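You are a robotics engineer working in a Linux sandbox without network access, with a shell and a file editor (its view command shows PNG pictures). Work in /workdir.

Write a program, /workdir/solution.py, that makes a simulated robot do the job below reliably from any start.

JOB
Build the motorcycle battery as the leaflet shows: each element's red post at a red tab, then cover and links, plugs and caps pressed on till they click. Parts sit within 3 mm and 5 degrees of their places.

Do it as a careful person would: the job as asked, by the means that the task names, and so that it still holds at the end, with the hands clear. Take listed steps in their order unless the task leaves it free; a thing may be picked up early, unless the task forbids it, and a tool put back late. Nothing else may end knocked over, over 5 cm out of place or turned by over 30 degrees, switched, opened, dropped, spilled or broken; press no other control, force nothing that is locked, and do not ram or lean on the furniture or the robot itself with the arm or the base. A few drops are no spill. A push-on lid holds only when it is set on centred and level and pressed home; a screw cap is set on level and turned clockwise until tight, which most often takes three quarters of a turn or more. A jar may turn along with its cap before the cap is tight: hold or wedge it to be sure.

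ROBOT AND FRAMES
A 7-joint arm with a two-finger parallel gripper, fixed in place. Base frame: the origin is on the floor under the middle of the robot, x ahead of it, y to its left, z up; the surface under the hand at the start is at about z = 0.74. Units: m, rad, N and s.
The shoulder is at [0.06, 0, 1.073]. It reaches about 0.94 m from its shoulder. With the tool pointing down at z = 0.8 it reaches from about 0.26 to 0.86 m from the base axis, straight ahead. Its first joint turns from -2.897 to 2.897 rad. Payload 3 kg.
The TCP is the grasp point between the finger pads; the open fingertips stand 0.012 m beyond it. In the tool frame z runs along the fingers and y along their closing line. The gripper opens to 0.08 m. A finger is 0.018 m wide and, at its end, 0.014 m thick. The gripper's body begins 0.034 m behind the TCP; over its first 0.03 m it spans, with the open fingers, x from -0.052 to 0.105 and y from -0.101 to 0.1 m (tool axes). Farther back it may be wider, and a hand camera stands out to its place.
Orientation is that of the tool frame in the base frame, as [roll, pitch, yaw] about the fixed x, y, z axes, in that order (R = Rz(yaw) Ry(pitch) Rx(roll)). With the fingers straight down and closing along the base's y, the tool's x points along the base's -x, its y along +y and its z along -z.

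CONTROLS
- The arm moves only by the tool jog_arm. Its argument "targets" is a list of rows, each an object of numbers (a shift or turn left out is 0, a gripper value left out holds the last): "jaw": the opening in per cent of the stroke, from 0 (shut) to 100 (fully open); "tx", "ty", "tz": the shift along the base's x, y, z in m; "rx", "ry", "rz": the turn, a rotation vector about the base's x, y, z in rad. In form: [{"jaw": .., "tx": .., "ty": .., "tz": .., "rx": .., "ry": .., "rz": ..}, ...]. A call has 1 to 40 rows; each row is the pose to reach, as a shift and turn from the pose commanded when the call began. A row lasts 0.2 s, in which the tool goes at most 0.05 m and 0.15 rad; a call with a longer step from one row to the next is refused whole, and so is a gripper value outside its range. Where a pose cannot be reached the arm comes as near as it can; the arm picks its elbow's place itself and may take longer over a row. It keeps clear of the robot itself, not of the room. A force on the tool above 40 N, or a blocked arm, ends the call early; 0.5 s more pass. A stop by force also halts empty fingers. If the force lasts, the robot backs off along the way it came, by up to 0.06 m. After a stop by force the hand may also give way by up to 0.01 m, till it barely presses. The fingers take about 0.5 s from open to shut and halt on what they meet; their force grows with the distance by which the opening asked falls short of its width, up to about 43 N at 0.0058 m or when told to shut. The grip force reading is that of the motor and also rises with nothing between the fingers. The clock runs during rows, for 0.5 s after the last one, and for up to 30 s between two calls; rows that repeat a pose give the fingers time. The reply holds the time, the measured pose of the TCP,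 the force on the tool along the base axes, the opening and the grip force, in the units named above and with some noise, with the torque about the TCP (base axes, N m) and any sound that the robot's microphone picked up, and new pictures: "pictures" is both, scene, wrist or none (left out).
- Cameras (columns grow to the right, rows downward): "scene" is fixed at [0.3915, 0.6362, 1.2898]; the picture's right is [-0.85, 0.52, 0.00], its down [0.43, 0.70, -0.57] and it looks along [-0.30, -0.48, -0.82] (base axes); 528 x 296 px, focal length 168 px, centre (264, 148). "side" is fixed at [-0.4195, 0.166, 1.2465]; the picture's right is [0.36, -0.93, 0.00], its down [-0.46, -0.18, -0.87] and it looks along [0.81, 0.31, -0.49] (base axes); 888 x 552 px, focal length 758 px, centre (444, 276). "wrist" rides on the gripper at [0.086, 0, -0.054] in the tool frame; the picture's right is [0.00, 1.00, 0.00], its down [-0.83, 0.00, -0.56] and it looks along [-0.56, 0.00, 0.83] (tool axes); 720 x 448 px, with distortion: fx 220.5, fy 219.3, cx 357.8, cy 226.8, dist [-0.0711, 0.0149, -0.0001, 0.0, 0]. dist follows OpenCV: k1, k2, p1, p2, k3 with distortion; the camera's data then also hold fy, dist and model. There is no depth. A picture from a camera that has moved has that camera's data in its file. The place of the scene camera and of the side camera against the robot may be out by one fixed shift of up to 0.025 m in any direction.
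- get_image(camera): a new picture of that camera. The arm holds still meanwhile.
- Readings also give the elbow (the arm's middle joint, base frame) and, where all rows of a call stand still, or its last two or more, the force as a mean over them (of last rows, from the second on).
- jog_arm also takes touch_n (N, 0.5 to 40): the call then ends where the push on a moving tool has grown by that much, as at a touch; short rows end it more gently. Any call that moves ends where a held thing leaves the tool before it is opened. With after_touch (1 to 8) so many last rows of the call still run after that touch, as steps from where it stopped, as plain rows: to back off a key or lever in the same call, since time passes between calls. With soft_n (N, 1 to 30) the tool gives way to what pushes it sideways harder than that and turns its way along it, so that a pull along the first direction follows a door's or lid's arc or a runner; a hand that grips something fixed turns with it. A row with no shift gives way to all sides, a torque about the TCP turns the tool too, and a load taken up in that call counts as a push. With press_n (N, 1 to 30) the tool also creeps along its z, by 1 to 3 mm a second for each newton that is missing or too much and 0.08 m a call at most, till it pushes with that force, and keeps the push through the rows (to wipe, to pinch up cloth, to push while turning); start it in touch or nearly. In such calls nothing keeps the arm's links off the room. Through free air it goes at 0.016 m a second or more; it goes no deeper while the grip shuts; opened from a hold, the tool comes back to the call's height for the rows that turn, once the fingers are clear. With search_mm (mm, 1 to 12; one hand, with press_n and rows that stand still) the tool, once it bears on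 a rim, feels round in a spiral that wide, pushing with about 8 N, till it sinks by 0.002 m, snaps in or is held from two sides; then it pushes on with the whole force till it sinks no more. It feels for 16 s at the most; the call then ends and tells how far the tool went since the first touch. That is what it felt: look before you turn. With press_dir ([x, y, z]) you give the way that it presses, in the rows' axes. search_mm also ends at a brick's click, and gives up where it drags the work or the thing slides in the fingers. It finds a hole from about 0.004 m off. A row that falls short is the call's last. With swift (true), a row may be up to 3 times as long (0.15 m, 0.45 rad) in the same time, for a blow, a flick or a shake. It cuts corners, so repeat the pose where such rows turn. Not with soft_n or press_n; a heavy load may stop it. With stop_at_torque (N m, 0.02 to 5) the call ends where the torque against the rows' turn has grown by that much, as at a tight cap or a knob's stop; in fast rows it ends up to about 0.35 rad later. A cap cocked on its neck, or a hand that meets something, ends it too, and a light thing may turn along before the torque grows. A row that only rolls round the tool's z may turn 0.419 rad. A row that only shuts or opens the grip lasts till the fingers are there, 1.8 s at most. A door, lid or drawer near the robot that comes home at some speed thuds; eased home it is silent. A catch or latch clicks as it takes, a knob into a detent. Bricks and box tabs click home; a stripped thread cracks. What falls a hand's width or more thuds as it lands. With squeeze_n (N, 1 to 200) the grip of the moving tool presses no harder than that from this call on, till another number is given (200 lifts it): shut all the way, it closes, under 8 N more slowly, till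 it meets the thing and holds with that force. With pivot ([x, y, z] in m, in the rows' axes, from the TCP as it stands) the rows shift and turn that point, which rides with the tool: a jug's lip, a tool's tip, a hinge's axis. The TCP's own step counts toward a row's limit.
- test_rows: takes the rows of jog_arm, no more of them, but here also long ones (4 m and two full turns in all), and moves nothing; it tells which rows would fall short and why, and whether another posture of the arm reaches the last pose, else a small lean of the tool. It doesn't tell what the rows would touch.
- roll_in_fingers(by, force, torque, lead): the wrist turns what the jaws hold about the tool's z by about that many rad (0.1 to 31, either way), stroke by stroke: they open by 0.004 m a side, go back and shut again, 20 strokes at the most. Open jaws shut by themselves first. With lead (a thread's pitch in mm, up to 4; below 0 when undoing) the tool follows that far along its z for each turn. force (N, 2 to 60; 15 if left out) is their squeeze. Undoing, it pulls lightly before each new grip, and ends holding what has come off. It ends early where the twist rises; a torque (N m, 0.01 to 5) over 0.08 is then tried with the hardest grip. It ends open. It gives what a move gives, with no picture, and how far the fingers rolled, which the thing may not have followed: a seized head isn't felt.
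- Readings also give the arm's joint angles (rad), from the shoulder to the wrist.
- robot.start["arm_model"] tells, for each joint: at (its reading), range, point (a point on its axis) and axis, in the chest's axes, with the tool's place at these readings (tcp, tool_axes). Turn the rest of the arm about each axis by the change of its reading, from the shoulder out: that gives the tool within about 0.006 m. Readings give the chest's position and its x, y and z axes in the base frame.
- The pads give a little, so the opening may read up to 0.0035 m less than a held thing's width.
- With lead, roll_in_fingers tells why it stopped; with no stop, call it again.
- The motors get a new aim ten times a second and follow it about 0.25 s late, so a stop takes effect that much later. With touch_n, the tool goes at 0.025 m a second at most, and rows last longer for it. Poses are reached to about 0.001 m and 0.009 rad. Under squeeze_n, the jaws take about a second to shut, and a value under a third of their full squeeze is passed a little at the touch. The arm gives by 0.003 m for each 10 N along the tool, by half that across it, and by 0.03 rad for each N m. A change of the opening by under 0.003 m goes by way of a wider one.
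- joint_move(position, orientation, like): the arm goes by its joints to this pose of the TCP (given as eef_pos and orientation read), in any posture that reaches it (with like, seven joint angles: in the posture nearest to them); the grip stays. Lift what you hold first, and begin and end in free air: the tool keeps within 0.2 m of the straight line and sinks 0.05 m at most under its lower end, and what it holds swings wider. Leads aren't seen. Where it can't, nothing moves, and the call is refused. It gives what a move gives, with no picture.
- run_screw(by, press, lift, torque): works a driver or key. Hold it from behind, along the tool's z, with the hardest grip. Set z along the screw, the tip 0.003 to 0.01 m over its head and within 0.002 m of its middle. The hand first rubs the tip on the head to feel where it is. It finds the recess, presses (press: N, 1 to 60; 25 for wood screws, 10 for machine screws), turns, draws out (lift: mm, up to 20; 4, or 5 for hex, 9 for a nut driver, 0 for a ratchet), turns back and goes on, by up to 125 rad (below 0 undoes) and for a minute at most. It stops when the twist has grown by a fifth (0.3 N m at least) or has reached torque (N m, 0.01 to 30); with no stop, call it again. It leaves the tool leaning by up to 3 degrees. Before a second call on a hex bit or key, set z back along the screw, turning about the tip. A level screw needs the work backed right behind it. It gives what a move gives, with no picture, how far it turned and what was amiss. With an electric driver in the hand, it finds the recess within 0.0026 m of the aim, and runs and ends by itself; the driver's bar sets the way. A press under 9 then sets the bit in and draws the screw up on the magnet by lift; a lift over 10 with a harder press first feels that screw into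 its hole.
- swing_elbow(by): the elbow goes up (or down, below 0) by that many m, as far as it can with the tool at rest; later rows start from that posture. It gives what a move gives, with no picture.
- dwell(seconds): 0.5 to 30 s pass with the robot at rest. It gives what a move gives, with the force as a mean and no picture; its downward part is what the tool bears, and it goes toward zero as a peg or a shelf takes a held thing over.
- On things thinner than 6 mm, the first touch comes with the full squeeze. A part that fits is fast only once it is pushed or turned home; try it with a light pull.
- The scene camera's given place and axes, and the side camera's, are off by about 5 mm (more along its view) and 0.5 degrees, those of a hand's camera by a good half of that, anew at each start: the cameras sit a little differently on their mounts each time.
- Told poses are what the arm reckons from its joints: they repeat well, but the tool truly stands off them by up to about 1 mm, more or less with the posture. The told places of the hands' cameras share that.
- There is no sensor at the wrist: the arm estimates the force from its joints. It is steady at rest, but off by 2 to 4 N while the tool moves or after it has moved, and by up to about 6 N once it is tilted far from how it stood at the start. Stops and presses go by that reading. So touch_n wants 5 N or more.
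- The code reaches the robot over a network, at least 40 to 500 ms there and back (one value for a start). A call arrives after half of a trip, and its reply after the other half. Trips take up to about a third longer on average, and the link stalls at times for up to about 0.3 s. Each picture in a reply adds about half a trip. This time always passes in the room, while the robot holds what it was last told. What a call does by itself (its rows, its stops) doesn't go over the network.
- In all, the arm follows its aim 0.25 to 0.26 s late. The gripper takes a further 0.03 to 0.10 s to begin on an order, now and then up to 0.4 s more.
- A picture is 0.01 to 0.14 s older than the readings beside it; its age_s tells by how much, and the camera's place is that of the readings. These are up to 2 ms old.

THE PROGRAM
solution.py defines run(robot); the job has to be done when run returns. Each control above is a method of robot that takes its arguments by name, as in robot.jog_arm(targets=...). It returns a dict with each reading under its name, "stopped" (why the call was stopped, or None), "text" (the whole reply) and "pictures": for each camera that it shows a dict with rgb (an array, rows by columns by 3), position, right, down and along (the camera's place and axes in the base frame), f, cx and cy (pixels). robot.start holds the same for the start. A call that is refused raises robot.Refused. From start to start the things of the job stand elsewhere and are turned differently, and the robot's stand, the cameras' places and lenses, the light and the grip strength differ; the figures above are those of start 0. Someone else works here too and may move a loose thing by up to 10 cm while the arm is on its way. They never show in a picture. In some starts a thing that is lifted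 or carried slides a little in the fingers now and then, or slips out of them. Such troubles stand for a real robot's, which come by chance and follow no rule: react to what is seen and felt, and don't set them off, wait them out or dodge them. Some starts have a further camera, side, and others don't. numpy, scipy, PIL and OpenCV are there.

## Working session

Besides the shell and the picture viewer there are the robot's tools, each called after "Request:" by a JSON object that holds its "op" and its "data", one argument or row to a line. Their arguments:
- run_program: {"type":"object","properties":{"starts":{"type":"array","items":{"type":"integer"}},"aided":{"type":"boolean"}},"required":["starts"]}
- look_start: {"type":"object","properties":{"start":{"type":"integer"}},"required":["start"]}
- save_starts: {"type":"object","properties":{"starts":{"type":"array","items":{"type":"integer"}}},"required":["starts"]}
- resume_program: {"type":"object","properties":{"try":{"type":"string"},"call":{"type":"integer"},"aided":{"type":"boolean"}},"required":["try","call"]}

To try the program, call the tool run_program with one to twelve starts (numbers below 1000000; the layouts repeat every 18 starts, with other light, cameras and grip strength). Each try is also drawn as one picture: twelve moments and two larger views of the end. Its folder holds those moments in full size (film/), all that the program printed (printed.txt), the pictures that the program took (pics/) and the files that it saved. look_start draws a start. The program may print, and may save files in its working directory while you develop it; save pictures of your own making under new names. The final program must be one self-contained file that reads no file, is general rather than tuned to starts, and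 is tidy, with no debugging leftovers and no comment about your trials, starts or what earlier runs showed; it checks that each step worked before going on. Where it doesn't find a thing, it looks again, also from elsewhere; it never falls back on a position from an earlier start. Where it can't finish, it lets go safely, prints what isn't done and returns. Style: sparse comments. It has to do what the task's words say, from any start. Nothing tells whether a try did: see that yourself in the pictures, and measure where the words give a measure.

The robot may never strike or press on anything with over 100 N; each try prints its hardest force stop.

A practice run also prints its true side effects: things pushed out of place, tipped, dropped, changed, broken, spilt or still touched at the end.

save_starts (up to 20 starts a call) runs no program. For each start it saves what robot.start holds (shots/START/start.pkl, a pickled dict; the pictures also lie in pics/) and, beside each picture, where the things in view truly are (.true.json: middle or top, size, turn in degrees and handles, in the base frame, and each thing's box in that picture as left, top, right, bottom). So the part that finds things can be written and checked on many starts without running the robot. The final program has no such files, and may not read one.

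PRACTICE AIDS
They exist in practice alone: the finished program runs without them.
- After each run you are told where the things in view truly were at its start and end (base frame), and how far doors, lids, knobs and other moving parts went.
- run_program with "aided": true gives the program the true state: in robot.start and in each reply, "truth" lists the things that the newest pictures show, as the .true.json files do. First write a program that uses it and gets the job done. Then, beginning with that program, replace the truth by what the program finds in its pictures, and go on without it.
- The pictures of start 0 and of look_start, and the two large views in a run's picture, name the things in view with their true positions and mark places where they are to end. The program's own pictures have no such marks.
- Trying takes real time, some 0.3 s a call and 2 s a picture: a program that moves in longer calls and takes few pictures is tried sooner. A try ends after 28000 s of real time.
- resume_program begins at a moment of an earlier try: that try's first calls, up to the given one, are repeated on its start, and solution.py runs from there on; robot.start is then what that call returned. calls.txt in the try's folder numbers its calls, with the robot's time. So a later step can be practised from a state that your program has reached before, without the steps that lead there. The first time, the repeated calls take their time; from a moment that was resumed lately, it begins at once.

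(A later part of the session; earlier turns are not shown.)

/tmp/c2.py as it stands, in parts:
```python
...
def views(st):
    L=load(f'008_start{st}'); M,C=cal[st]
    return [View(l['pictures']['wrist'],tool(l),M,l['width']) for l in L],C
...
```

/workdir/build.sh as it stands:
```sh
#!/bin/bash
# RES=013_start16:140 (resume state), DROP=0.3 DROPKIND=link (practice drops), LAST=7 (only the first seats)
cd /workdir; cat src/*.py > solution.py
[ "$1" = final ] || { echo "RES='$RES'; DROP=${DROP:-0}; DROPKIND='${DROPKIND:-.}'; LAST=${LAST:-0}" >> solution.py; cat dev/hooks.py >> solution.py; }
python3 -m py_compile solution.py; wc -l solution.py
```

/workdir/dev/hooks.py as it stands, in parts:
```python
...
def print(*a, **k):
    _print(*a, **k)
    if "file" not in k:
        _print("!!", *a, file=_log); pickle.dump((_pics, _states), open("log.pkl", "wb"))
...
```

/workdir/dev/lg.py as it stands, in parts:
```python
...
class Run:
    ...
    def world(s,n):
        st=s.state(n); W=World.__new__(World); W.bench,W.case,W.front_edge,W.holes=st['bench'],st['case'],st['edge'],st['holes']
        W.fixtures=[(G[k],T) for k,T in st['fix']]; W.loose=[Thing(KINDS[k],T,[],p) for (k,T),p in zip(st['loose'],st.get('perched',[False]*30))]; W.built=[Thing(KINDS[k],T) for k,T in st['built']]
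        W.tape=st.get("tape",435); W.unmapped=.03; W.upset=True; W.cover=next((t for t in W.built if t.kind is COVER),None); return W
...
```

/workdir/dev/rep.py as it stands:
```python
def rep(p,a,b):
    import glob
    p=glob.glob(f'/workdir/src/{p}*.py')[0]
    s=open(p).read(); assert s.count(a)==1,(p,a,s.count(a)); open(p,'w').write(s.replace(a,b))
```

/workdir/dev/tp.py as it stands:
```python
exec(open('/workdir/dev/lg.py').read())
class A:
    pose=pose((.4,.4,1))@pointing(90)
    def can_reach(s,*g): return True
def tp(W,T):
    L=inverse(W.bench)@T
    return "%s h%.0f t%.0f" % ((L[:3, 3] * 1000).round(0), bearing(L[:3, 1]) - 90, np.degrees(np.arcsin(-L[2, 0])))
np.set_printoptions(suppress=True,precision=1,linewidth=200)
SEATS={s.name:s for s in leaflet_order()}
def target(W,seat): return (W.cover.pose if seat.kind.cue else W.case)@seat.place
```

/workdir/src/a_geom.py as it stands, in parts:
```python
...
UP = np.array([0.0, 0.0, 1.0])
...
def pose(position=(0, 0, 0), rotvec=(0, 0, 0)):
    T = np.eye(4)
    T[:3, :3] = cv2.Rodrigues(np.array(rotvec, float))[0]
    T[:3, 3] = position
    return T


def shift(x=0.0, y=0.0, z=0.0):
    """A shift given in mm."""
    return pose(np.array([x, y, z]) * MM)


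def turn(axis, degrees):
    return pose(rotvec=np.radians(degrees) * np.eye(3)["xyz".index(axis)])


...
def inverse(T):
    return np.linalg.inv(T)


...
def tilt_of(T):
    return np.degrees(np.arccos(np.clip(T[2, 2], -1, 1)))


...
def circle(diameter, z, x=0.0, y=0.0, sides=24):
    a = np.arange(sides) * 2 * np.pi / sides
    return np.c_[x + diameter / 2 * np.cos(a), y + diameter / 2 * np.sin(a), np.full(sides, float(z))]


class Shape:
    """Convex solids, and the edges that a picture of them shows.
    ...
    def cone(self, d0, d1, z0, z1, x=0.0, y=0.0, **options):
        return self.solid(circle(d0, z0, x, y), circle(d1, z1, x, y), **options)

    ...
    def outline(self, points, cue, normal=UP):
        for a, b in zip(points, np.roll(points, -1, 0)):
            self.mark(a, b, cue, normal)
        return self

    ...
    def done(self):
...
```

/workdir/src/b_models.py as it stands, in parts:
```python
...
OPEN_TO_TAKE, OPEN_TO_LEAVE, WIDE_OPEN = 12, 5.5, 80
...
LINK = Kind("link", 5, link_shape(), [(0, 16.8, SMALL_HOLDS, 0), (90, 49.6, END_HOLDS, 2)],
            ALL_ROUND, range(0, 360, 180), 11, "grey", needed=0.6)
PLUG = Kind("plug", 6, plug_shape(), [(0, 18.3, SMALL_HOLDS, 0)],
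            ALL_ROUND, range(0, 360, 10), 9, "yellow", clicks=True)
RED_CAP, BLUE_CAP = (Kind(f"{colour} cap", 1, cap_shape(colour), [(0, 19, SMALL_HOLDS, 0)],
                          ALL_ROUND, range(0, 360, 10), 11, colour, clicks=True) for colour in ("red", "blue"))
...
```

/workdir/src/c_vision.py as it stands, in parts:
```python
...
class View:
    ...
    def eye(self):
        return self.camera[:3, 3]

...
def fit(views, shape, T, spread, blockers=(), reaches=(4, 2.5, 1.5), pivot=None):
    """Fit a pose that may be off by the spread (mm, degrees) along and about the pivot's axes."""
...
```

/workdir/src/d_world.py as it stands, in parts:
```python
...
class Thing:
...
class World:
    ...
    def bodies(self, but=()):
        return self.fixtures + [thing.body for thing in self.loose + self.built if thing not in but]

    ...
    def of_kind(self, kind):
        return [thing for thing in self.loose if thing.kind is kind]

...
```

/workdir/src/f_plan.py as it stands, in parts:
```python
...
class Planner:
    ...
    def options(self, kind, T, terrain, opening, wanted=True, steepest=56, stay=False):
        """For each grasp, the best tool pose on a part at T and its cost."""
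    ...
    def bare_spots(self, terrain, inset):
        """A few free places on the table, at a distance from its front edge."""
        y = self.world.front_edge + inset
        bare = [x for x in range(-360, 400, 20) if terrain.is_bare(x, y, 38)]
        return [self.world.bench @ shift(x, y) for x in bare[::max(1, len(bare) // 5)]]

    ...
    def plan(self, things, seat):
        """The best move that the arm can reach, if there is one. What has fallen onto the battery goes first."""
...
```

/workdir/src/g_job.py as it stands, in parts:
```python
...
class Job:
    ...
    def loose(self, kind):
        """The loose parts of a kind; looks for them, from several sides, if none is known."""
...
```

View /workdir/pics/t.png

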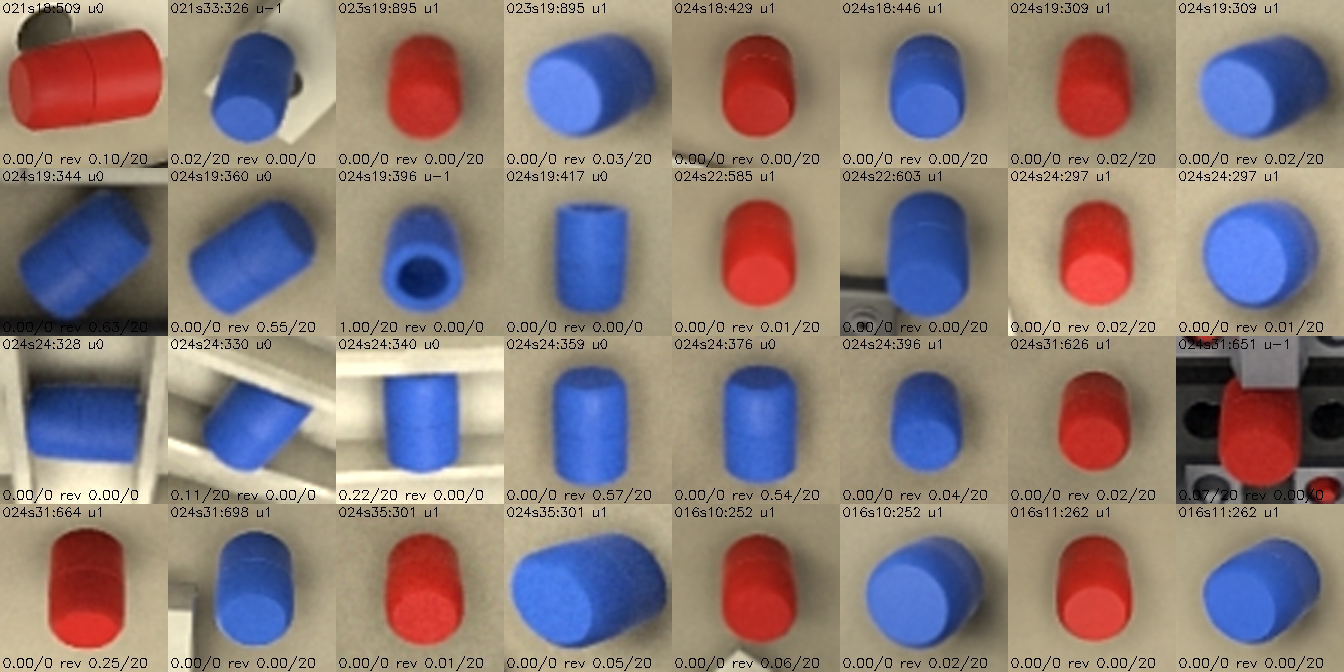

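```bash
cd /workdir && python3 - <<'E'
import sys; sys.path.insert(0,'dev')
from rep import rep
rep('b_','''NEXT_STATION = Shape()''','''CAP_MOUTH = Shape(1.53).cone(19, 19, 0, 26).outline(circle(12, 0, sides=20)[::-1], "dark", -UP).done()
NEXT_STATION = Shape()''')
rep('d_','''class World:
''','''def end_for_end(views, kind, T, blockers):
    """A part's pose, reversed if it is a cap and the views clearly show that its mouth is at the other end."""
    if kind not in (RED_CAP, BLUE_CAP):
        return T
    reverse = T @ shift(z=26) @ turn("x", 180)
    (_, here, count), (_, there, _) = (fit(views, CAP_MOUTH, P, (0.5, 0.5, 0.5, 0, 0, 0), blockers, (2, 1.5))
                                       for P in (T, reverse))
    return reverse if there > 0.85 or count > 15 and here < 0.35 else T


class World:
''')
rep('d_','''if s > 0.3], (rank, score, support)))''','''if s > 0.3]))''')
rep('d_','''        _, T, views, dbg = max(options, key=lambda option: option[0])
        thing = Thing(kind, T, views[:2] + views[2:][-1:] + [view])
        thing.debug = dbg, [(o[3][0], round(o[0], 2)) for o in options]
        return thing
''','''        _, T, views = max(options, key=lambda option: option[0])
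        return Thing(kind, end_for_end([view], kind, T, blockers), views[:2] + views[2:][-1:] + [view])
''')
rep('d_','''        self.loose.append(Thing(kind, T, views, not on_table))''','''        self.loose.append(Thing(kind, end_for_end(views, kind, T, self.bodies()), views, not on_table))''')

rep('f_','''    def options(self, kind, T, terrain, opening, wanted=True, steepest=56, stay=False):
        """For each grasp, the best tool pose on a part at T and its cost."""
        grasps, widths, _ = kind.grasps
        tools = (T @ np.array([turn("z", spin) for spin in kind.spins]))[None] @ grasps[:, None]''','''    def options(self, kind, T, terrain, opening, wanted=True, steepest=56, stay=False, tip=np.eye(4)):
        """For each grasp, the best tool pose on a part at T and its cost."""
        grasps, widths, _ = kind.grasps
        tools = (T @ np.array([turn("z", spin) for spin in kind.spins]) @ tip)[None] @ grasps[:, None]''')
rep('f_','''        rows = [(30, upright), (60, lying)] + [(inset, upright) for inset in (80, 140) if kind is LINK]
        leavings, retaking = [], []
        for inset, rests in rows:
            for spot, rest in itertools.product(self.bare_spots(everything, inset), rests):
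                leavings.append(self.options(kind, spot @ rest, everything, OPEN_TO_TAKE))
                retaking.append(leavings[-1][0])
                # A link that is let go on one long edge drops onto its base.
                for roll in (-25, 25) if kind is LINK and rests is upright else ():
                    tipped = spot @ rest @ shift(z=3.6) @ turn("x", roll)
                    cost, tools = self.options(kind, tipped, everything, OPEN_TO_TAKE)
                    leavings.append((cost + 1, tools))
                    retaking.append(retaking[-1])
''','''        leavings, retaking = [], []
        # By the table's edge the hand can lean further, but a part may roll off.
        for inset, rests in ((30, upright), (55, upright), (80, upright), (140, upright), (80, lying)):
            risk = (max(0, 90 - inset) / 25) ** 2
            for spot, rest in itertools.product(self.bare_spots(everything, inset), rests):
                level, tools = self.options(kind, spot @ rest, everything, OPEN_TO_TAKE)
                leavings.append((level + risk, tools))
                for tip in kind.tips if rests is upright else ():
                    cost, tools = self.options(kind, spot @ rest, everything, OPEN_TO_TAKE, tip=tip)
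                    leavings.append((cost + risk + 1, tools))
                retaking += [level] * (len(leavings) - len(retaking))
''')
rep('b_','''    needed: float = 0.4
''','''    tips: list = ()
    needed: float = 0.4
''')
rep('b_','''    A picture shows the part if the needed share of its edges is met.
''','''    Let go in one of its tips, it drops onto its base. A picture shows it if the needed share of its edges is met.
''')
rep('b_','''ALL_ROUND = range(-180, 180, 5)
''','''def tipped(axis, degrees, half_base):
    return [shift(z=half_base * np.sin(np.radians(degrees))) @ turn(axis, way * degrees) for way in (-1, 1)]


ALL_ROUND = range(-180, 180, 5)
''')
rep('b_','''11, "grey", needed=0.6)''','''11, "grey", tips=tipped("x", 25, 8.4), needed=0.6)''')
rep('b_','''9, "yellow", clicks=True)''','''9, "yellow", clicks=True, tips=tipped("y", 5, 4.5))''')
rep('b_','''                          ALL_ROUND, range(0, 360, 10), 11, colour, clicks=True) for colour in ("red", "blue"))''','''                          ALL_ROUND, range(0, 360, 10), 11, colour, clicks=True, tips=tipped("y", 15, 9.5))
                     for colour in ("red", "blue"))''')
E
cat > /tmp/p1.py <<'E'
exec(open('/workdir/dev/tp.py').read())
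for name in sys.argv[1:]:
    R=Run(name); n=max(k for k in R.states if len(R.states[k]['built'])==14 and not R.states[k]['held']); W=R.world(n)
    for kind,seat in ((PLUG,'plug 1'),(BLUE_CAP,'plug 1')):
      for rest in (kind.rests[2][3],kind.rests[2][15],kind.rests[1][0]):
        t=W.of_kind(PLUG)[0]; W2=R.world(n); W2.loose=[x for x in W2.loose if x.kind is not PLUG]
        th=Thing(kind,W.bench@shift(230,-60)@rest); W2.loose.append(th); P=Planner(W2,A()); t0=time.time()
        m=P.plan([th],target(W2,SEATS[seat]))
        print(name,kind.name,'up%.0f'%th.pose[2,2],'none' if m is None else '%s %.1f pick %s place %s inset %.0f tilt %.0f'%(m.way,m.cost,tp(W,m.pick),tp(W,m.place),(inverse(W.bench)@m.place)[1,3]*1000-W.front_edge,tilt_of(m.place@inverse(m.pick)@th.pose)),'%.1fs'%(time.time()-t0),flush=True)
E
export OMP_NUM_THREADS=1; (python3 /tmp/p1.py 016_start10 016_start4 > /tmp/o0 2>&1 & python3 /tmp/p1.py 016_start9 016_start15 > /tmp/o1 2>&1; wait); cat /tmp/o0 /tmp/o1
```

```text
016_start10 plug up0 stopover 17.5 pick [236. -66.  17.] h-45 t-45 place [ 300. -163.   22.] h90 t45 inset 73 tilt 0 12.3s
016_start10 plug up0 stopover 23.2 pick [228. -58.  17.] h-225 t0 place [ 357. -154.   17.] h-210 t0 inset 82 tilt 90 11.6s
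016_start10 plug up-1 stopover 38.9 pick [235. -66.  17.] h-50 t-50 place [ 300. -159.   17.] h90 t40 inset 77 tilt 90 10.8s
016_start10 blue cap up0 stopover 15.6 pick [233. -63.  17.] h-225 t25 place [-103. -156.   21.] h-180 t-50 inset 80 tilt 15 13.6s
016_start10 blue cap up0 stopover 21.4 pick [232. -62.  17.] h-225 t0 place [ 343. -157.   17.] h-210 t0 inset 79 tilt 90 11.1s
016_start10 blue cap up-1 stopover 35.2 pick [235. -66.  16.] h-50 t-50 place [ 300. -159.   17.] h90 t40 inset 77 tilt 90 12.7s
016_start4 plug up0 stopover 18.0 pick [236. -66.  17.] h-45 t-45 place [ 300. -166.   22.] h-270 t45 inset 72 tilt 0 9.5s
016_start4 plug up0 stopover 23.6 pick [228. -58.  17.] h-225 t0 place [ 337. -156.   17.] h-210 t0 inset 82 tilt 90 11.4s
016_start4 plug up-1 stopover 40.8 pick [235. -66.  17.] h-50 t-50 place [ 300. -161.   17.] h90 t40 inset 77 tilt 90 11.9s
016_start4 blue cap up0 stopover 15.8 pick [233. -63.  17.] h-225 t25 place [-103. -158.   21.] h-180 t-50 inset 80 tilt 15 13.9s
016_start4 blue cap up0 stopover 21.6 pick [232. -62.  17.] h-225 t0 place [ 343. -160.   17.] h-210 t0 inset 78 tilt 90 14.4s
016_start4 blue cap up-1 stopover 36.0 pick [235. -66.  16.] h-50 t-50 place [ -80. -161.   17.] h90 t40 inset 77 tilt 90 13.8s
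016_start9 plug up0 stopover 17.6 pick [236. -66.  17.] h-45 t-45 place [ 300. -163.   22.] h90 t45 inset 73 tilt 0 12.6s
016_start9 plug up0 stopover 23.1 pick [228. -58.  17.] h-225 t0 place [ 358. -153.   17.] h-240 t0 inset 83 tilt 90 11.3s
016_start9 plug up-1 stopover 36.4 pick [236. -65.  17.] h-40 t-45 place [ 300. -159.   17.] h90 t45 inset 77 tilt 90 12.1s
016_start9 blue cap up0 stopover 15.6 pick [233. -63.  17.] h-225 t25 place [ 358. -154.   21.] h-220 t-50 inset 82 tilt 15 14.2s
016_start9 blue cap up0 stopover 21.2 pick [232. -62.  17.] h-225 t0 place [ 362. -159.   17.] h-240 t0 inset 77 tilt 90 12.6s
016_start9 blue cap up-1 stopover 33.5 pick [236. -65.  16.] h-40 t-45 place [ 300. -159.   17.] h90 t45 inset 77 tilt 90 14.0s
016_start15 plug up0 stopover 17.6 pick [236. -66.  17.] h-45 t-45 place [ 300. -164.   22.] h90 t45 inset 72 tilt 0 11.6s
016_start15 plug up0 stopover 23.0 pick [228. -58.  17.] h-225 t0 place [ 357. -154.   17.] h-210 t0 inset 82 tilt 90 12.4s
016_start15 plug up-1 stopover 37.6 pick [236. -65.  17.] h-40 t-45 place [ 300. -160.   17.] h90 t45 inset 76 tilt 90 13.2s
016_start15 blue cap up0 stopover 15.5 pick [233. -63.  17.] h-225 t25 place [-103. -156.   21.] h-180 t-50 inset 80 tilt 15 14.8s
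016_start15 blue cap up0 stopover 21.1 pick [232. -62.  17.] h-225 t0 place [ 363. -158.   17.] h-210 t0 inset 78 tilt 90 14.1s
016_start15 blue cap up-1 stopover 34.1 pick [236. -65.  16.] h-40 t-45 place [ 300. -159.   17.] h90 t45 inset 77 tilt 90 13.5s
```

```bash
cd /workdir && python3 - <<'E'
import sys; sys.path.insert(0,'dev')
from rep import rep
rep('b_','''clicks=True, tips=tipped("y", 5, 4.5))''','''clicks=True)''')
E
./build.sh; rm -rf backup/src_025; cp -r src backup/src_025
```

```text
2234 solution.py
```

Request:
{"op": "run_program", "data": {
  "starts": [36,37,38,39,41,42,49,50]
}}

```text
start 36: the program ran to its end; ended at 719 s after 406 calls; force stops 0; side effects: none; picture: runs/025_start36/film.png
truly, at the start (base frame, m): cell element middle [-0.01, 0.44, 0.801], turned 0.0 degrees; cell element middle [0.06, 0.44, 0.801], turned 0.0 degrees; cell element middle [0.13, 0.44, 0.801], turned 0.0 degrees; cell element middle [-0.01, 0.57, 0.801], turned 0.0 degrees; cell element middle [0.06, 0.57, 0.801], turned 0.0 degrees; cell element middle [0.13, 0.57, 0.801], turned 0.0 degrees; motorcycle battery cover middle [0.604, 0.588, 0.753], turned 4.0 degrees; cell link middle [0.496, 0.442, 0.751], turned 105.0 degrees; cell link middle [0.549, 0.481, 0.751], turned 80.0 degrees; cell link middle [0.592, 0.464, 0.751], turned -92.0 degrees; cell link middle [0.689, 0.485, 0.751], turned -155.0 degrees; cell link middle [0.707, 0.384, 0.751], turned -133.0 degrees; push-in vent plug middle [0.228, 0.372, 0.753], turned -81.0 degrees; push-in vent plug middle [0.363, 0.335, 0.753], turned -79.0 degrees; push-in vent plug middle [0.423, 0.316, 0.753], turned 56.0 degrees; push-in vent plug middle [0.477, 0.38, 0.758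], turned 0.0 degrees
truly, at the end (base frame, m): cell element middle [0.248, 0.515, 0.808], turned 0.0 degrees; cell element middle [0.38, 0.515, 0.808], turned 0.0 degrees; cell element middle [0.346, 0.516, 0.808], turned -180.0 degrees; cell element middle [0.313, 0.515, 0.808], turned 0.0 degrees; cell element middle [0.28, 0.515, 0.808], turned 180.0 degrees; cell element middle [0.413, 0.515, 0.808], turned 179.0 degrees; motorcycle battery cover middle [0.33, 0.515, 0.852], turned 0.0 degrees; cell link middle [0.33, 0.541, 0.865], turned 180.0 degrees; cell link middle [0.297, 0.489, 0.865], turned -180.0 degrees; cell link middle [0.396, 0.541, 0.865], turned 1.0 degrees; cell link middle [0.364, 0.489, 0.865], turned 0.0 degrees; cell link middle [0.263, 0.54, 0.865], turned 0.0 degrees; push-in vent plug middle [0.38, 0.515, 0.87], turned -171.0 degrees; push-in vent plug middle [0.248, 0.515, 0.87], turned -99.0 degrees; push-in vent plug middle [0.281, 0.515, 0.87], turned 106.0 degrees; push-in vent plug middle [0.413, 0.515, 0.87], turned 11.0 degrees
cover: stopped in row 6: the held thing left the tool; the commanded pose is now the measured one
link 1-2: stopped in row 7: the held thing left the tool; the commanded pose is now the measured one
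link 5-6: stopped in row 7: the held thing left the tool; the commanded pose is now the measured one
the battery is built
calls 406 real 863 s cpu 75 mem 458

start 37: the program ran to its end; ended at 997 s after 457 calls; force stops 0; side effects: none; picture: runs/025_start37/film.png
truly, at the start (base frame, m): cell element middle [0.269, 0.354, 0.801], turned -45.0 degrees; cell element middle [0.318, 0.304, 0.801], turned -45.0 degrees; cell element middle [0.368, 0.255, 0.801], turned -45.0 degrees; cell element middle [0.361, 0.445, 0.801], turned -45.0 degrees; cell element middle [0.41, 0.396, 0.801], turned -45.0 degrees; cell element middle [0.46, 0.346, 0.801], turned -45.0 degrees; motorcycle battery cover middle [0.822, 0.06, 0.753], turned -51.0 degrees; cell link middle [0.646, 0.038, 0.751], turned 44.0 degrees; cell link middle [0.673, -0.005, 0.751], turned 55.0 degrees; cell link middle [0.742, -0.052, 0.751], turned -107.0 degrees; cell link middle [0.667, -0.138, 0.751], turned 53.0 degrees; cell link middle [0.847, -0.162, 0.751], turned 124.0 degrees; push-in vent plug middle [0.435, 0.111, 0.753], turned -80.0 degrees; push-in vent plug middle [0.428, 0.016, 0.753], turned -158.0 degrees; push-in vent plug middle [0.558, 0.03, 0.749], turned -45.0 degrees; push-in vent plug middle [0.487, -0.016, 0.753], turned -118.0 degrees
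truly, at the end (base frame, m): cell element middle [0.597, 0.131, 0.808], turned -44.0 degrees; cell element middle [0.503, 0.225, 0.808], turned -45.0 degrees; cell element middle [0.574, 0.154, 0.808], turned 135.0 degrees; cell element middle [0.551, 0.178, 0.808], turned -43.0 degrees; cell element middle [0.528, 0.201, 0.808], turned 136.0 degrees; cell element middle [0.621, 0.109, 0.808], turned 135.0 degrees; motorcycle battery cover middle [0.563, 0.166, 0.852], turned -45.0 degrees; cell link middle [0.568, 0.125, 0.865], turned -44.0 degrees; cell link middle [0.521, 0.17, 0.865], turned -44.0 degrees; cell link middle [0.534, 0.231, 0.865], turned -45.0 degrees; cell link middle [0.582, 0.185, 0.865], turned 135.0 degrees; cell link middle [0.628, 0.138, 0.865], turned 135.0 degrees; push-in vent plug middle [0.504, 0.224, 0.87], turned -104.0 degrees; push-in vent plug middle [0.575, 0.154, 0.87], turned -73.0 degrees; push-in vent plug middle [0.598, 0.131, 0.87], turned -12.0 degrees; push-in vent plug middle [0.551, 0.178, 0.87], turned 177.0 degrees
element 3: stopped in row 6: the held thing left the tool; the commanded pose is now the measured one
cover: stopped in row 6: the held thing left the tool; the commanded pose is now the measured one
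cover: the fingers didn't close on the cover as they should
link 5-6: stopped in row 12: the held thing left the tool; the commanded pose is now the measured one
the battery is built
calls 457 real 1082 s cpu 104 mem 461

start 38: the program ran to its end; ended at 831 s after 417 calls; force stops 0; side effects: none; picture: runs/025_start38/film.png
truly, at the start (base frame, m): cell element middle [0.269, 0.354, 0.801], turned -45.0 degrees; cell element middle [0.318, 0.304, 0.801], turned -45.0 degrees; cell element middle [0.368, 0.255, 0.801], turned -45.0 degrees; cell element middle [0.361, 0.445, 0.801], turned -45.0 degrees; cell element middle [0.41, 0.396, 0.801], turned -45.0 degrees; cell element middle [0.46, 0.346, 0.801], turned -45.0 degrees; motorcycle battery cover middle [0.849, 0.041, 0.753], turned -66.0 degrees; cell link middle [0.65, 0.01, 0.751], turned -154.0 degrees; cell link middle [0.704, -0.006, 0.751], turned 45.0 degrees; cell link middle [0.721, -0.058, 0.751], turned -106.0 degrees; cell link middle [0.741, -0.113, 0.751], turned 45.0 degrees; cell link middle [0.753, -0.179, 0.751], turned 94.0 degrees; push-in vent plug middle [0.399, 0.053, 0.753], turned 166.0 degrees; push-in vent plug middle [0.458, 0.016, 0.753], turned 55.0 degrees; push-in vent plug middle [0.485, -0.024, 0.753], turned -64.0 degrees; push-in vent plug middle [0.574, 0.012, 0.749], turned 135.0 degrees
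truly, at the end (base frame, m): cell element middle [0.551, 0.178, 0.808], turned -45.0 degrees; cell element middle [0.504, 0.226, 0.808], turned -45.0 degrees; cell element middle [0.573, 0.155, 0.808], turned 135.0 degrees; cell element middle [0.597, 0.132, 0.808], turned -45.0 degrees; cell element middle [0.528, 0.201, 0.808], turned 135.0 degrees; cell element middle [0.621, 0.108, 0.808], turned 135.0 degrees; motorcycle battery cover middle [0.562, 0.166, 0.852], turned -45.0 degrees; cell link middle [0.566, 0.124, 0.865], turned -45.0 degrees; cell link middle [0.627, 0.139, 0.865], turned 135.0 degrees; cell link middle [0.58, 0.185, 0.865], turned -45.0 degrees; cell link middle [0.521, 0.171, 0.865], turned 135.0 degrees; cell link middle [0.534, 0.232, 0.865], turned 135.0 degrees; push-in vent plug middle [0.573, 0.155, 0.87], turned -110.0 degrees; push-in vent plug middle [0.55, 0.178, 0.87], turned -11.0 degrees; push-in vent plug middle [0.527, 0.202, 0.87], turned -38.0 degrees; push-in vent plug middle [0.596, 0.131, 0.87], turned 16.0 degrees
cover: stopped in row 6: the held thing left the tool; the commanded pose is now the measured one
the battery is built
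calls 417 real 1000 s cpu 100 mem 440

start 39: the program ran to its end; ended at 857 s after 446 calls; force stops 0; side effects: none; picture: runs/025_start39/film.png
truly, at the start (base frame, m): cell element middle [-0.01, 0.49, 0.801], turned 0.0 degrees; cell element middle [0.06, 0.49, 0.801], turned 0.0 degrees; cell element middle [0.13, 0.49, 0.801], turned 0.0 degrees; cell element middle [-0.01, 0.62, 0.801], turned 0.0 degrees; cell element middle [0.06, 0.62, 0.801], turned 0.0 degrees; cell element middle [0.13, 0.62, 0.801], turned 0.0 degrees; motorcycle battery cover middle [0.579, 0.663, 0.753], turned 2.0 degrees; cell link middle [0.499, 0.518, 0.751], turned -167.0 degrees; cell link middle [0.569, 0.53, 0.751], turned 80.0 degrees; cell link middle [0.63, 0.506, 0.751], turned -94.0 degrees; cell link middle [0.702, 0.408, 0.751], turned -101.0 degrees; cell link middle [0.703, 0.509, 0.751], turned -108.0 degrees; push-in vent plug middle [0.303, 0.363, 0.753], turned 163.0 degrees; push-in vent plug middle [0.351, 0.374, 0.753], turned -93.0 degrees; push-in vent plug middle [0.429, 0.377, 0.753], turned -101.0 degrees; push-in vent plug middle [0.478, 0.43, 0.758], turned 0.0 degrees
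truly, at the end (base frame, m): cell element middle [0.247, 0.565, 0.808], turned 0.0 degrees; cell element middle [0.281, 0.565, 0.808], turned 180.0 degrees; cell element middle [0.346, 0.566, 0.808], turned 180.0 degrees; cell element middle [0.313, 0.565, 0.808], turned 0.0 degrees; cell element middle [0.379, 0.565, 0.808], turned 0.0 degrees; cell element middle [0.412, 0.566, 0.808], turned -180.0 degrees; motorcycle battery cover middle [0.33, 0.565, 0.852], turned 0.0 degrees; cell link middle [0.33, 0.591, 0.865], turned 180.0 degrees; cell link middle [0.265, 0.591, 0.865], turned 179.0 degrees; cell link middle [0.297, 0.539, 0.865], turned 0.0 degrees; cell link middle [0.396, 0.591, 0.865], turned 0.0 degrees; cell link middle [0.363, 0.54, 0.865], turned 0.0 degrees; push-in vent plug middle [0.281, 0.565, 0.87], turned 174.0 degrees; push-in vent plug middle [0.314, 0.565, 0.87], turned 176.0 degrees; push-in vent plug middle [0.248, 0.565, 0.87], turned -121.0 degrees; push-in vent plug middle [0.38, 0.565, 0.87], turned -90.0 degrees
element 4: stopped in row 1: the held thing left the tool; the commanded pose is now the measured one
element 6: the element is not in the fingers as it should be
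element 6: stopped in row 6: the held thing left the tool; the commanded pose is now the measured one
the battery is built
calls 446 real 976 s cpu 85 mem 474

start 41: the program ran to its end; ended at 837 s after 387 calls; force stops 0; side effects: none; picture: runs/025_start41/film.png
truly, at the start (base frame, m): cell element middle [-0.01, 0.44, 0.801], turned 0.0 degrees; cell element middle [0.06, 0.44, 0.801], turned 0.0 degrees; cell element middle [0.13, 0.44, 0.801], turned 0.0 degrees; cell element middle [-0.01, 0.57, 0.801], turned 0.0 degrees; cell element middle [0.06, 0.57, 0.801], turned 0.0 degrees; cell element middle [0.13, 0.57, 0.801], turned 0.0 degrees; motorcycle battery cover middle [0.601, 0.594, 0.753], turned 3.0 degrees; cell link middle [0.488, 0.478, 0.751], turned 75.0 degrees; cell link middle [0.554, 0.456, 0.751], turned 94.0 degrees; cell link middle [0.607, 0.451, 0.751], turned -43.0 degrees; cell link middle [0.665, 0.47, 0.751], turned 112.0 degrees; cell link middle [0.759, 0.485, 0.751], turned 92.0 degrees; push-in vent plug middle [0.342, 0.38, 0.758], turned 0.0 degrees; push-in vent plug middle [0.405, 0.347, 0.753], turned -65.0 degrees; push-in vent plug middle [0.442, 0.425, 0.753], turned -45.0 degrees; push-in vent plug middle [0.502, 0.424, 0.753], turned -153.0 degrees
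truly, at the end (base frame, m): cell element middle [0.313, 0.515, 0.808], turned 0.0 degrees; cell element middle [0.379, 0.514, 0.808], turned 0.0 degrees; cell element middle [0.347, 0.515, 0.808], turned 180.0 degrees; cell element middle [0.248, 0.515, 0.808], turned 0.0 degrees; cell element middle [0.282, 0.515, 0.808], turned -180.0 degrees; cell element middle [0.414, 0.515, 0.808], turned -180.0 degrees; motorcycle battery cover middle [0.331, 0.515, 0.852], turned 0.0 degrees; cell link middle [0.297, 0.488, 0.865], turned -1.0 degrees; cell link middle [0.33, 0.54, 0.865], turned 180.0 degrees; cell link middle [0.265, 0.541, 0.865], turned 0.0 degrees; cell link middle [0.396, 0.54, 0.865], turned 180.0 degrees; cell link middle [0.363, 0.488, 0.865], turned 180.0 degrees; push-in vent plug middle [0.248, 0.515, 0.87], turned -20.0 degrees; push-in vent plug middle [0.347, 0.515, 0.87], turned 4.0 degrees; push-in vent plug middle [0.38, 0.515, 0.87], turned -126.0 degrees; push-in vent plug middle [0.314, 0.515, 0.87], turned 137.0 degrees
cover: the fingers didn't close on the cover as they should
the battery is built
calls 387 real 976 s cpu 78 mem 496

start 42: the program ran to its end; ended at 918 s after 451 calls; force stops 0; side effects: none; picture: runs/025_start42/film.png
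truly, at the start (base frame, m): cell element middle [-0.01, 0.49, 0.801], turned 0.0 degrees; cell element middle [0.06, 0.49, 0.801], turned 0.0 degrees; cell element middle [0.13, 0.49, 0.801], turned 0.0 degrees; cell element middle [-0.01, 0.62, 0.801], turned 0.0 degrees; cell element middle [0.06, 0.62, 0.801], turned 0.0 degrees; cell element middle [0.13, 0.62, 0.801], turned 0.0 degrees; motorcycle battery cover middle [0.612, 0.665, 0.753], turned -8.0 degrees; cell link middle [0.496, 0.536, 0.751], turned 95.0 degrees; cell link middle [0.552, 0.489, 0.751], turned -23.0 degrees; cell link middle [0.634, 0.54, 0.751], turned -36.0 degrees; cell link middle [0.7, 0.438, 0.751], turned 104.0 degrees; cell link middle [0.735, 0.524, 0.751], turned 54.0 degrees; push-in vent plug middle [0.291, 0.379, 0.753], turned -160.0 degrees; push-in vent plug middle [0.386, 0.398, 0.753], turned -26.0 degrees; push-in vent plug middle [0.377, 0.341, 0.753], turned -167.0 degrees; push-in vent plug middle [0.432, 0.368, 0.753], turned -135.0 degrees
truly, at the end (base frame, m): cell element middle [0.247, 0.565, 0.808], turned 0.0 degrees; cell element middle [0.379, 0.566, 0.808], turned 0.0 degrees; cell element middle [0.412, 0.565, 0.808], turned 180.0 degrees; cell element middle [0.312, 0.565, 0.808], turned 0.0 degrees; cell element middle [0.28, 0.565, 0.808], turned 180.0 degrees; cell element middle [0.347, 0.565, 0.808], turned -180.0 degrees; motorcycle battery cover middle [0.33, 0.565, 0.852], turned 0.0 degrees; cell link middle [0.296, 0.538, 0.865], turned 0.0 degrees; cell link middle [0.264, 0.59, 0.865], turned 0.0 degrees; cell link middle [0.396, 0.591, 0.865], turned 0.0 degrees; cell link middle [0.33, 0.592, 0.865], turned -180.0 degrees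; cell link middle [0.363, 0.539, 0.865], turned -180.0 degrees; push-in vent plug middle [0.248, 0.564, 0.87], turned -180.0 degrees; push-in vent plug middle [0.347, 0.565, 0.87], turned 57.0 degrees; push-in vent plug middle [0.281, 0.564, 0.87], turned -116.0 degrees; push-in vent plug middle [0.38, 0.565, 0.87], turned -104.0 degrees
plug 4: stopped in row 8: the held thing left the tool; the commanded pose is now the measured one
the battery is built
calls 451 real 1033 s cpu 105 mem 440

start 49: the program ran to its end; ended at 735 s after 404 calls; force stops 0; side effects: none; picture: runs/025_start49/film.png
truly, at the start (base frame, m): cell element middle [0.304, 0.389, 0.801], turned -45.0 degrees; cell element middle [0.353, 0.339, 0.801], turned -45.0 degrees; cell element middle [0.403, 0.29, 0.801], turned -45.0 degrees; cell element middle [0.396, 0.481, 0.801], turned -45.0 degrees; cell element middle [0.445, 0.431, 0.801], turned -45.0 degrees; cell element middle [0.495, 0.382, 0.801], turned -45.0 degrees; motorcycle battery cover middle [0.885, 0.05, 0.753], turned -59.0 degrees; cell link middle [0.681, 0.04, 0.751], turned -39.0 degrees; cell link middle [0.746, 0.008, 0.751], turned 48.0 degrees; cell link middle [0.754, 0.153, 0.751], turned 83.0 degrees; cell link middle [0.797, -0.062, 0.751], turned 150.0 degrees; cell link middle [0.722, -0.177, 0.751], turned -22.0 degrees; push-in vent plug middle [0.422, 0.081, 0.753], turned 178.0 degrees; push-in vent plug middle [0.508, 0.021, 0.753], turned 31.0 degrees; push-in vent plug middle [0.481, 0.055, 0.753], turned -43.0 degrees; push-in vent plug middle [0.571, -0.017, 0.749], turned -47.0 degrees
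truly, at the end (base frame, m): cell element middle [0.586, 0.214, 0.808], turned -45.0 degrees; cell element middle [0.539, 0.26, 0.808], turned -45.0 degrees; cell element middle [0.656, 0.143, 0.808], turned 134.0 degrees; cell element middle [0.632, 0.167, 0.808], turned -45.0 degrees; cell element middle [0.563, 0.236, 0.808], turned 135.0 degrees; cell element middle [0.609, 0.19, 0.808], turned 135.0 degrees; motorcycle battery cover middle [0.598, 0.201, 0.852], turned -45.0 degrees; cell link middle [0.57, 0.266, 0.865], turned -45.0 degrees; cell link middle [0.616, 0.22, 0.865], turned 135.0 degrees; cell link middle [0.602, 0.159, 0.865], turned 135.0 degrees; cell link middle [0.662, 0.173, 0.865], turned 135.0 degrees; cell link middle [0.556, 0.206, 0.865], turned 136.0 degrees; push-in vent plug middle [0.609, 0.189, 0.87], turned -107.0 degrees; push-in vent plug middle [0.563, 0.236, 0.87], turned 37.0 degrees; push-in vent plug middle [0.586, 0.212, 0.87], turned -118.0 degrees; push-in vent plug middle [0.632, 0.166, 0.87], turned 78.0 degrees
link 4-5: the fingers didn't close on the link as they should
the battery is built
calls 404 real 881 s cpu 88 mem 465

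start 50: the program ran to its end; ended at 1473 s after 638 calls; force stops 0; side effects: none; picture: runs/025_start50/film.png
truly, at the start (base frame, m): cell element middle [-0.01, 0.44, 0.801], turned 0.0 degrees; cell element middle [0.06, 0.44, 0.801], turned 0.0 degrees; cell element middle [0.13, 0.44, 0.801], turned 0.0 degrees; cell element middle [-0.01, 0.57, 0.801], turned 0.0 degrees; cell element middle [0.06, 0.57, 0.801], turned 0.0 degrees; cell element middle [0.13, 0.57, 0.801], turned 0.0 degrees; motorcycle battery cover middle [0.631, 0.62, 0.753], turned -15.0 degrees; cell link middle [0.502, 0.488, 0.751], turned 91.0 degrees; cell link middle [0.554, 0.479, 0.751], turned 101.0 degrees; cell link middle [0.596, 0.411, 0.751], turned 133.0 degrees; cell link middle [0.679, 0.455, 0.751], turned 63.0 degrees; cell link middle [0.76, 0.401, 0.751], turned 88.0 degrees; push-in vent plug middle [0.265, 0.397, 0.753], turned -5.0 degrees; push-in vent plug middle [0.393, 0.329, 0.749], turned 164.0 degrees; push-in vent plug middle [0.453, 0.324, 0.753], turned 95.0 degrees; push-in vent plug middle [0.489, 0.435, 0.753], turned 59.0 degrees
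truly, at the end (base frame, m): cell element middle [0.313, 0.515, 0.808], turned 0.0 degrees; cell element middle [0.248, 0.515, 0.808], turned 0.0 degrees; cell element middle [0.347, 0.515, 0.808], turned -180.0 degrees; cell element middle [0.379, 0.516, 0.808], turned 0.0 degrees; cell element middle [0.281, 0.515, 0.808], turned -180.0 degrees; cell element middle [0.414, 0.516, 0.808], turned -180.0 degrees; motorcycle battery cover middle [0.33, 0.514, 0.852], turned 0.0 degrees; cell link middle [0.363, 0.489, 0.865], turned -179.0 degrees; cell link middle [0.33, 0.54, 0.865], turned -180.0 degrees; cell link middle [0.264, 0.54, 0.865], turned -180.0 degrees; cell link middle [0.396, 0.541, 0.865], turned 0.0 degrees; cell link middle [0.297, 0.488, 0.865], turned 180.0 degrees; push-in vent plug middle [0.248, 0.514, 0.87], turned -15.0 degrees; push-in vent plug middle [0.38, 0.515, 0.87], turned 28.0 degrees; push-in vent plug middle [0.413, 0.515, 0.87], turned 96.0 degrees; push-in vent plug middle [0.314, 0.514, 0.87], turned -21.0 degrees
plug 5: the plug is not in the fingers as it should be
plug 5: the plug is not in the fingers as it should be
plug 5: the plug is not in the fingers as it should be
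the battery is built
calls 638 real 1680 s cpu 195 mem 483
```

```bash
cd /workdir && cat dev/tr.sh; for s in 37 41; do echo "== $s"; grep -n -B12 -A3 '^!! cover' runs/025_start$s/trace.txt | cut -c1-170 | grep -v "saw\|battery" ; done; grep -c UNTANGLE runs/025_*/trace.txt; grep -h UNTANGLE runs/025_*/trace.txt | head
```

```text
#!/bin/bash
cut -c1-${W:-165} /workdir/runs/$1*/trace.txt | sed 's/stopped in row/row/; s/: the held thing left the tool.*/ LEFT/; s/{.pictures.: .wrist.}/PIC/; s/ cpu[0-9.]*$//; s/\([0-9]\) t\([0-9]*\)\/[0-9]*/\1 t\2/; s/  */ /g' | grep -v "saw\|^ battery"
== 37
154-131 t301/291 4 {'pictures': 'wrist'} [ 81.8   0.9 204.6] h-0 t1 w79.6 F [ 0.6 -0.5 -0.3]  
156-   SEATED element 6 sup0.80 [-0.5 -0.1  0.   0.   0.  -0.2]
157-   plan cover [258.3 110.1  13. ] up1 cost4.4 pick [192.6 116.5  29.5] h-186 t5 place [-65.4  -0.2 128.4] h-180 t5 seat cpu0.4
158-134 t308/295 23  [181.4 105.5 204.2] h-203 t4 w79.6 F [-0.4 -0.4  0.3]  
159-135 t311/298 10 {'pictures': 'wrist'} [192.2 116.7 109.9] h-186 t5 w79.6 F [ 0.7 -0.2 -0.1]  
161-   plan cover [257.4 109.6  13. ] up1 cost4.0 pick [191.8 116.1  29.5] h-186 t5 place [-65.4  -0.2 128.4] h-180 t5 seat cpu0.2
162-138 t315/301 7  [191.6 115.9  51.4] h-186 t5 w33.6 F [ 0.8 -0.9  1.2]  
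163-139 t317/303 6 {'touch_n': 9} [191.9 116.2  29.5] h-186 t5 w33.6 F [ 0.1 -0.9 -0.3]  
164-140 t319/304 3  [191.8 116.   29.2] h-186 t5 w21.6 F [ 0.4 -1.1 -0.3]  
165-141 t322/306 6  [191.8 116.2 174.6] h-186 t5 w0.0 F [ 1.7 -1.4  0.2] stopped in row 6: the held thing left the tool; the commanded pose is now the measured one 
166:!! cover: stopped in row 6: the held thing left the tool; the commanded pose is now the measured one
167-142 t323/307 3  [191.8 116.2 174.6] h-186 t5 w0.0 F [ 1.6 -1.5  0.2]  
168-144 t328/310 17 {'pictures': 'wrist'} [191.6 111.9 140.1] h-255 t-15 w79.6 F [2. 0. 0.]  
170-   plan cover [260.4 109.3  13. ] up1 cost4.1 pick [194.7 115.6  29.5] h-185 t5 place [-65.4  -0.2 128.4] h-180 t5 seat cpu0.2
171-147 t335/316 17 {'pictures': 'wrist'} [194.9 115.8 110.2] h-185 t5 w79.6 F [ 0.4 -0.5  0.1]  
173-   plan cover [260.  109.3  13. ] up1 cost4.0 pick [194.3 115.7  29.5] h-186 t5 place [-65.4  -0.2 128.4] h-180 t5 seat cpu0.2
174-150 t339/319 7  [194.4 115.6  51. ] h-186 t5 w33.6 F [ 0.8 -0.4  0.5]  
175-151 t341/320 6 {'touch_n': 9} [194.2 116.   29.4] h-186 t5 w33.6 F [ 1.4 -1.5  0.5]  
176-152 t343/321 3  [194.2 115.8  29.5] h-186 t5 w0.0 F [ 1.1 -1.4  0.4]  
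177-153 t345/322 3  [194.2 115.8  29.5] h-186 t5 w34.0 F [ 1.  -1.2  0.4]  
178:!! cover: the fingers didn't close on the cover as they should
179-155 t348/323 5  [194.2 115.5 137.1] h-186 t5 w34.0 F [ 0.3 -0.9 -0.2]  
180-156 t351/326 15 {'pictures': 'wrist'} [193.6  87.8 137.8] h-270 t-5 w80.0 F [ 0.9  0.3 -1.4]  
== 41
146-123 t282/300 4 {'pictures': 'wrist'} [ 79.7   0.1 204.5] h-1 t2 w79.6 F [ 2.1 -0.1 -1.4]  
148-   SEATED element 6 sup0.93 [0.1 0.3 0.  0.  0.  0. ]
149-   plan cover [270.9  79.5  13. ] up1 cost6.3 pick [204.9  76.4  28. ] h-177 t0 place [-65.8   0.2 127. ] h-180 t0 seat cpu0.4
150-126 t289/305 22  [188.2  66.1 204.1] h-203 t-0 w79.6 F [0.  0.  1.1]  
151-127 t292/308 11 {'pictures': 'wrist'} [204.1  76.4 107.6] h-178 t0 w79.6 F [-0.5 -0.4  1.5]  
153-   plan cover [270.9  79.8  13. ] up1 cost5.9 pick [205.   76.6  28. ] h-177 t0 place [-65.8   0.2 127. ] h-180 t0 seat cpu0.3
154-130 t297/312 7  [205.   76.5  50.5] h-177 t-0 w33.6 F [ 0.  -0.3  0.7]  
155-131 t299/313 6 {'touch_n': 9} [205.7  77.2  28.1] h-177 t-0 w33.6 F [ 1.  -0.3 -0.7]  
156-132 t301/314 3  [205.7  77.   27.8] h-177 t-0 w0.0 F [ 1.  -0.3  0.2]  
157-133 t303/315 3  [205.7  77.   27.8] h-177 t-0 w34.0 F [ 0.3  0.5 -0.1]  
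158:!! cover: the fingers didn't close on the cover as they should
159-135 t305/317 5  [205.7  76.9 136.9] h-177 t-0 w34.0 F [ 1.  -0.5  1. ]  
160-136 t309/320 16 {'pictures': 'wrist'} [205.9  47.5 136.8] h90 t-5 w80.0 F [1.4 0.5 0.5]  
runs/025_start36/trace.txt:1
runs/025_start37/trace.txt:0
runs/025_start38/trace.txt:0
runs/025_start39/trace.txt:0
runs/025_start41/trace.txt:0
runs/025_start42/trace.txt:1
runs/025_start49/trace.txt:0
runs/025_start50/trace.txt:1
   UNTANGLE [-0.16, -0.28, 1.28, 2.0, 0.2, 1.28, -1.05] -> [1.17, -0.19, 0.03, 2.07, 0.0, 1.26, -0.79] None
   UNTANGLE [0.73, -0.59, 0.31, 2.68, 1.12, 0.59, -1.36] -> [1.06, -0.19, 0.03, 2.07, 0.01, 1.26, -0.79] None
   UNTANGLE [-0.15, -0.36, 1.23, 2.05, 0.37, 1.24, -1.16] -> [1.16, -0.19, 0.04, 2.07, 0.01, 1.26, -0.79] None
```

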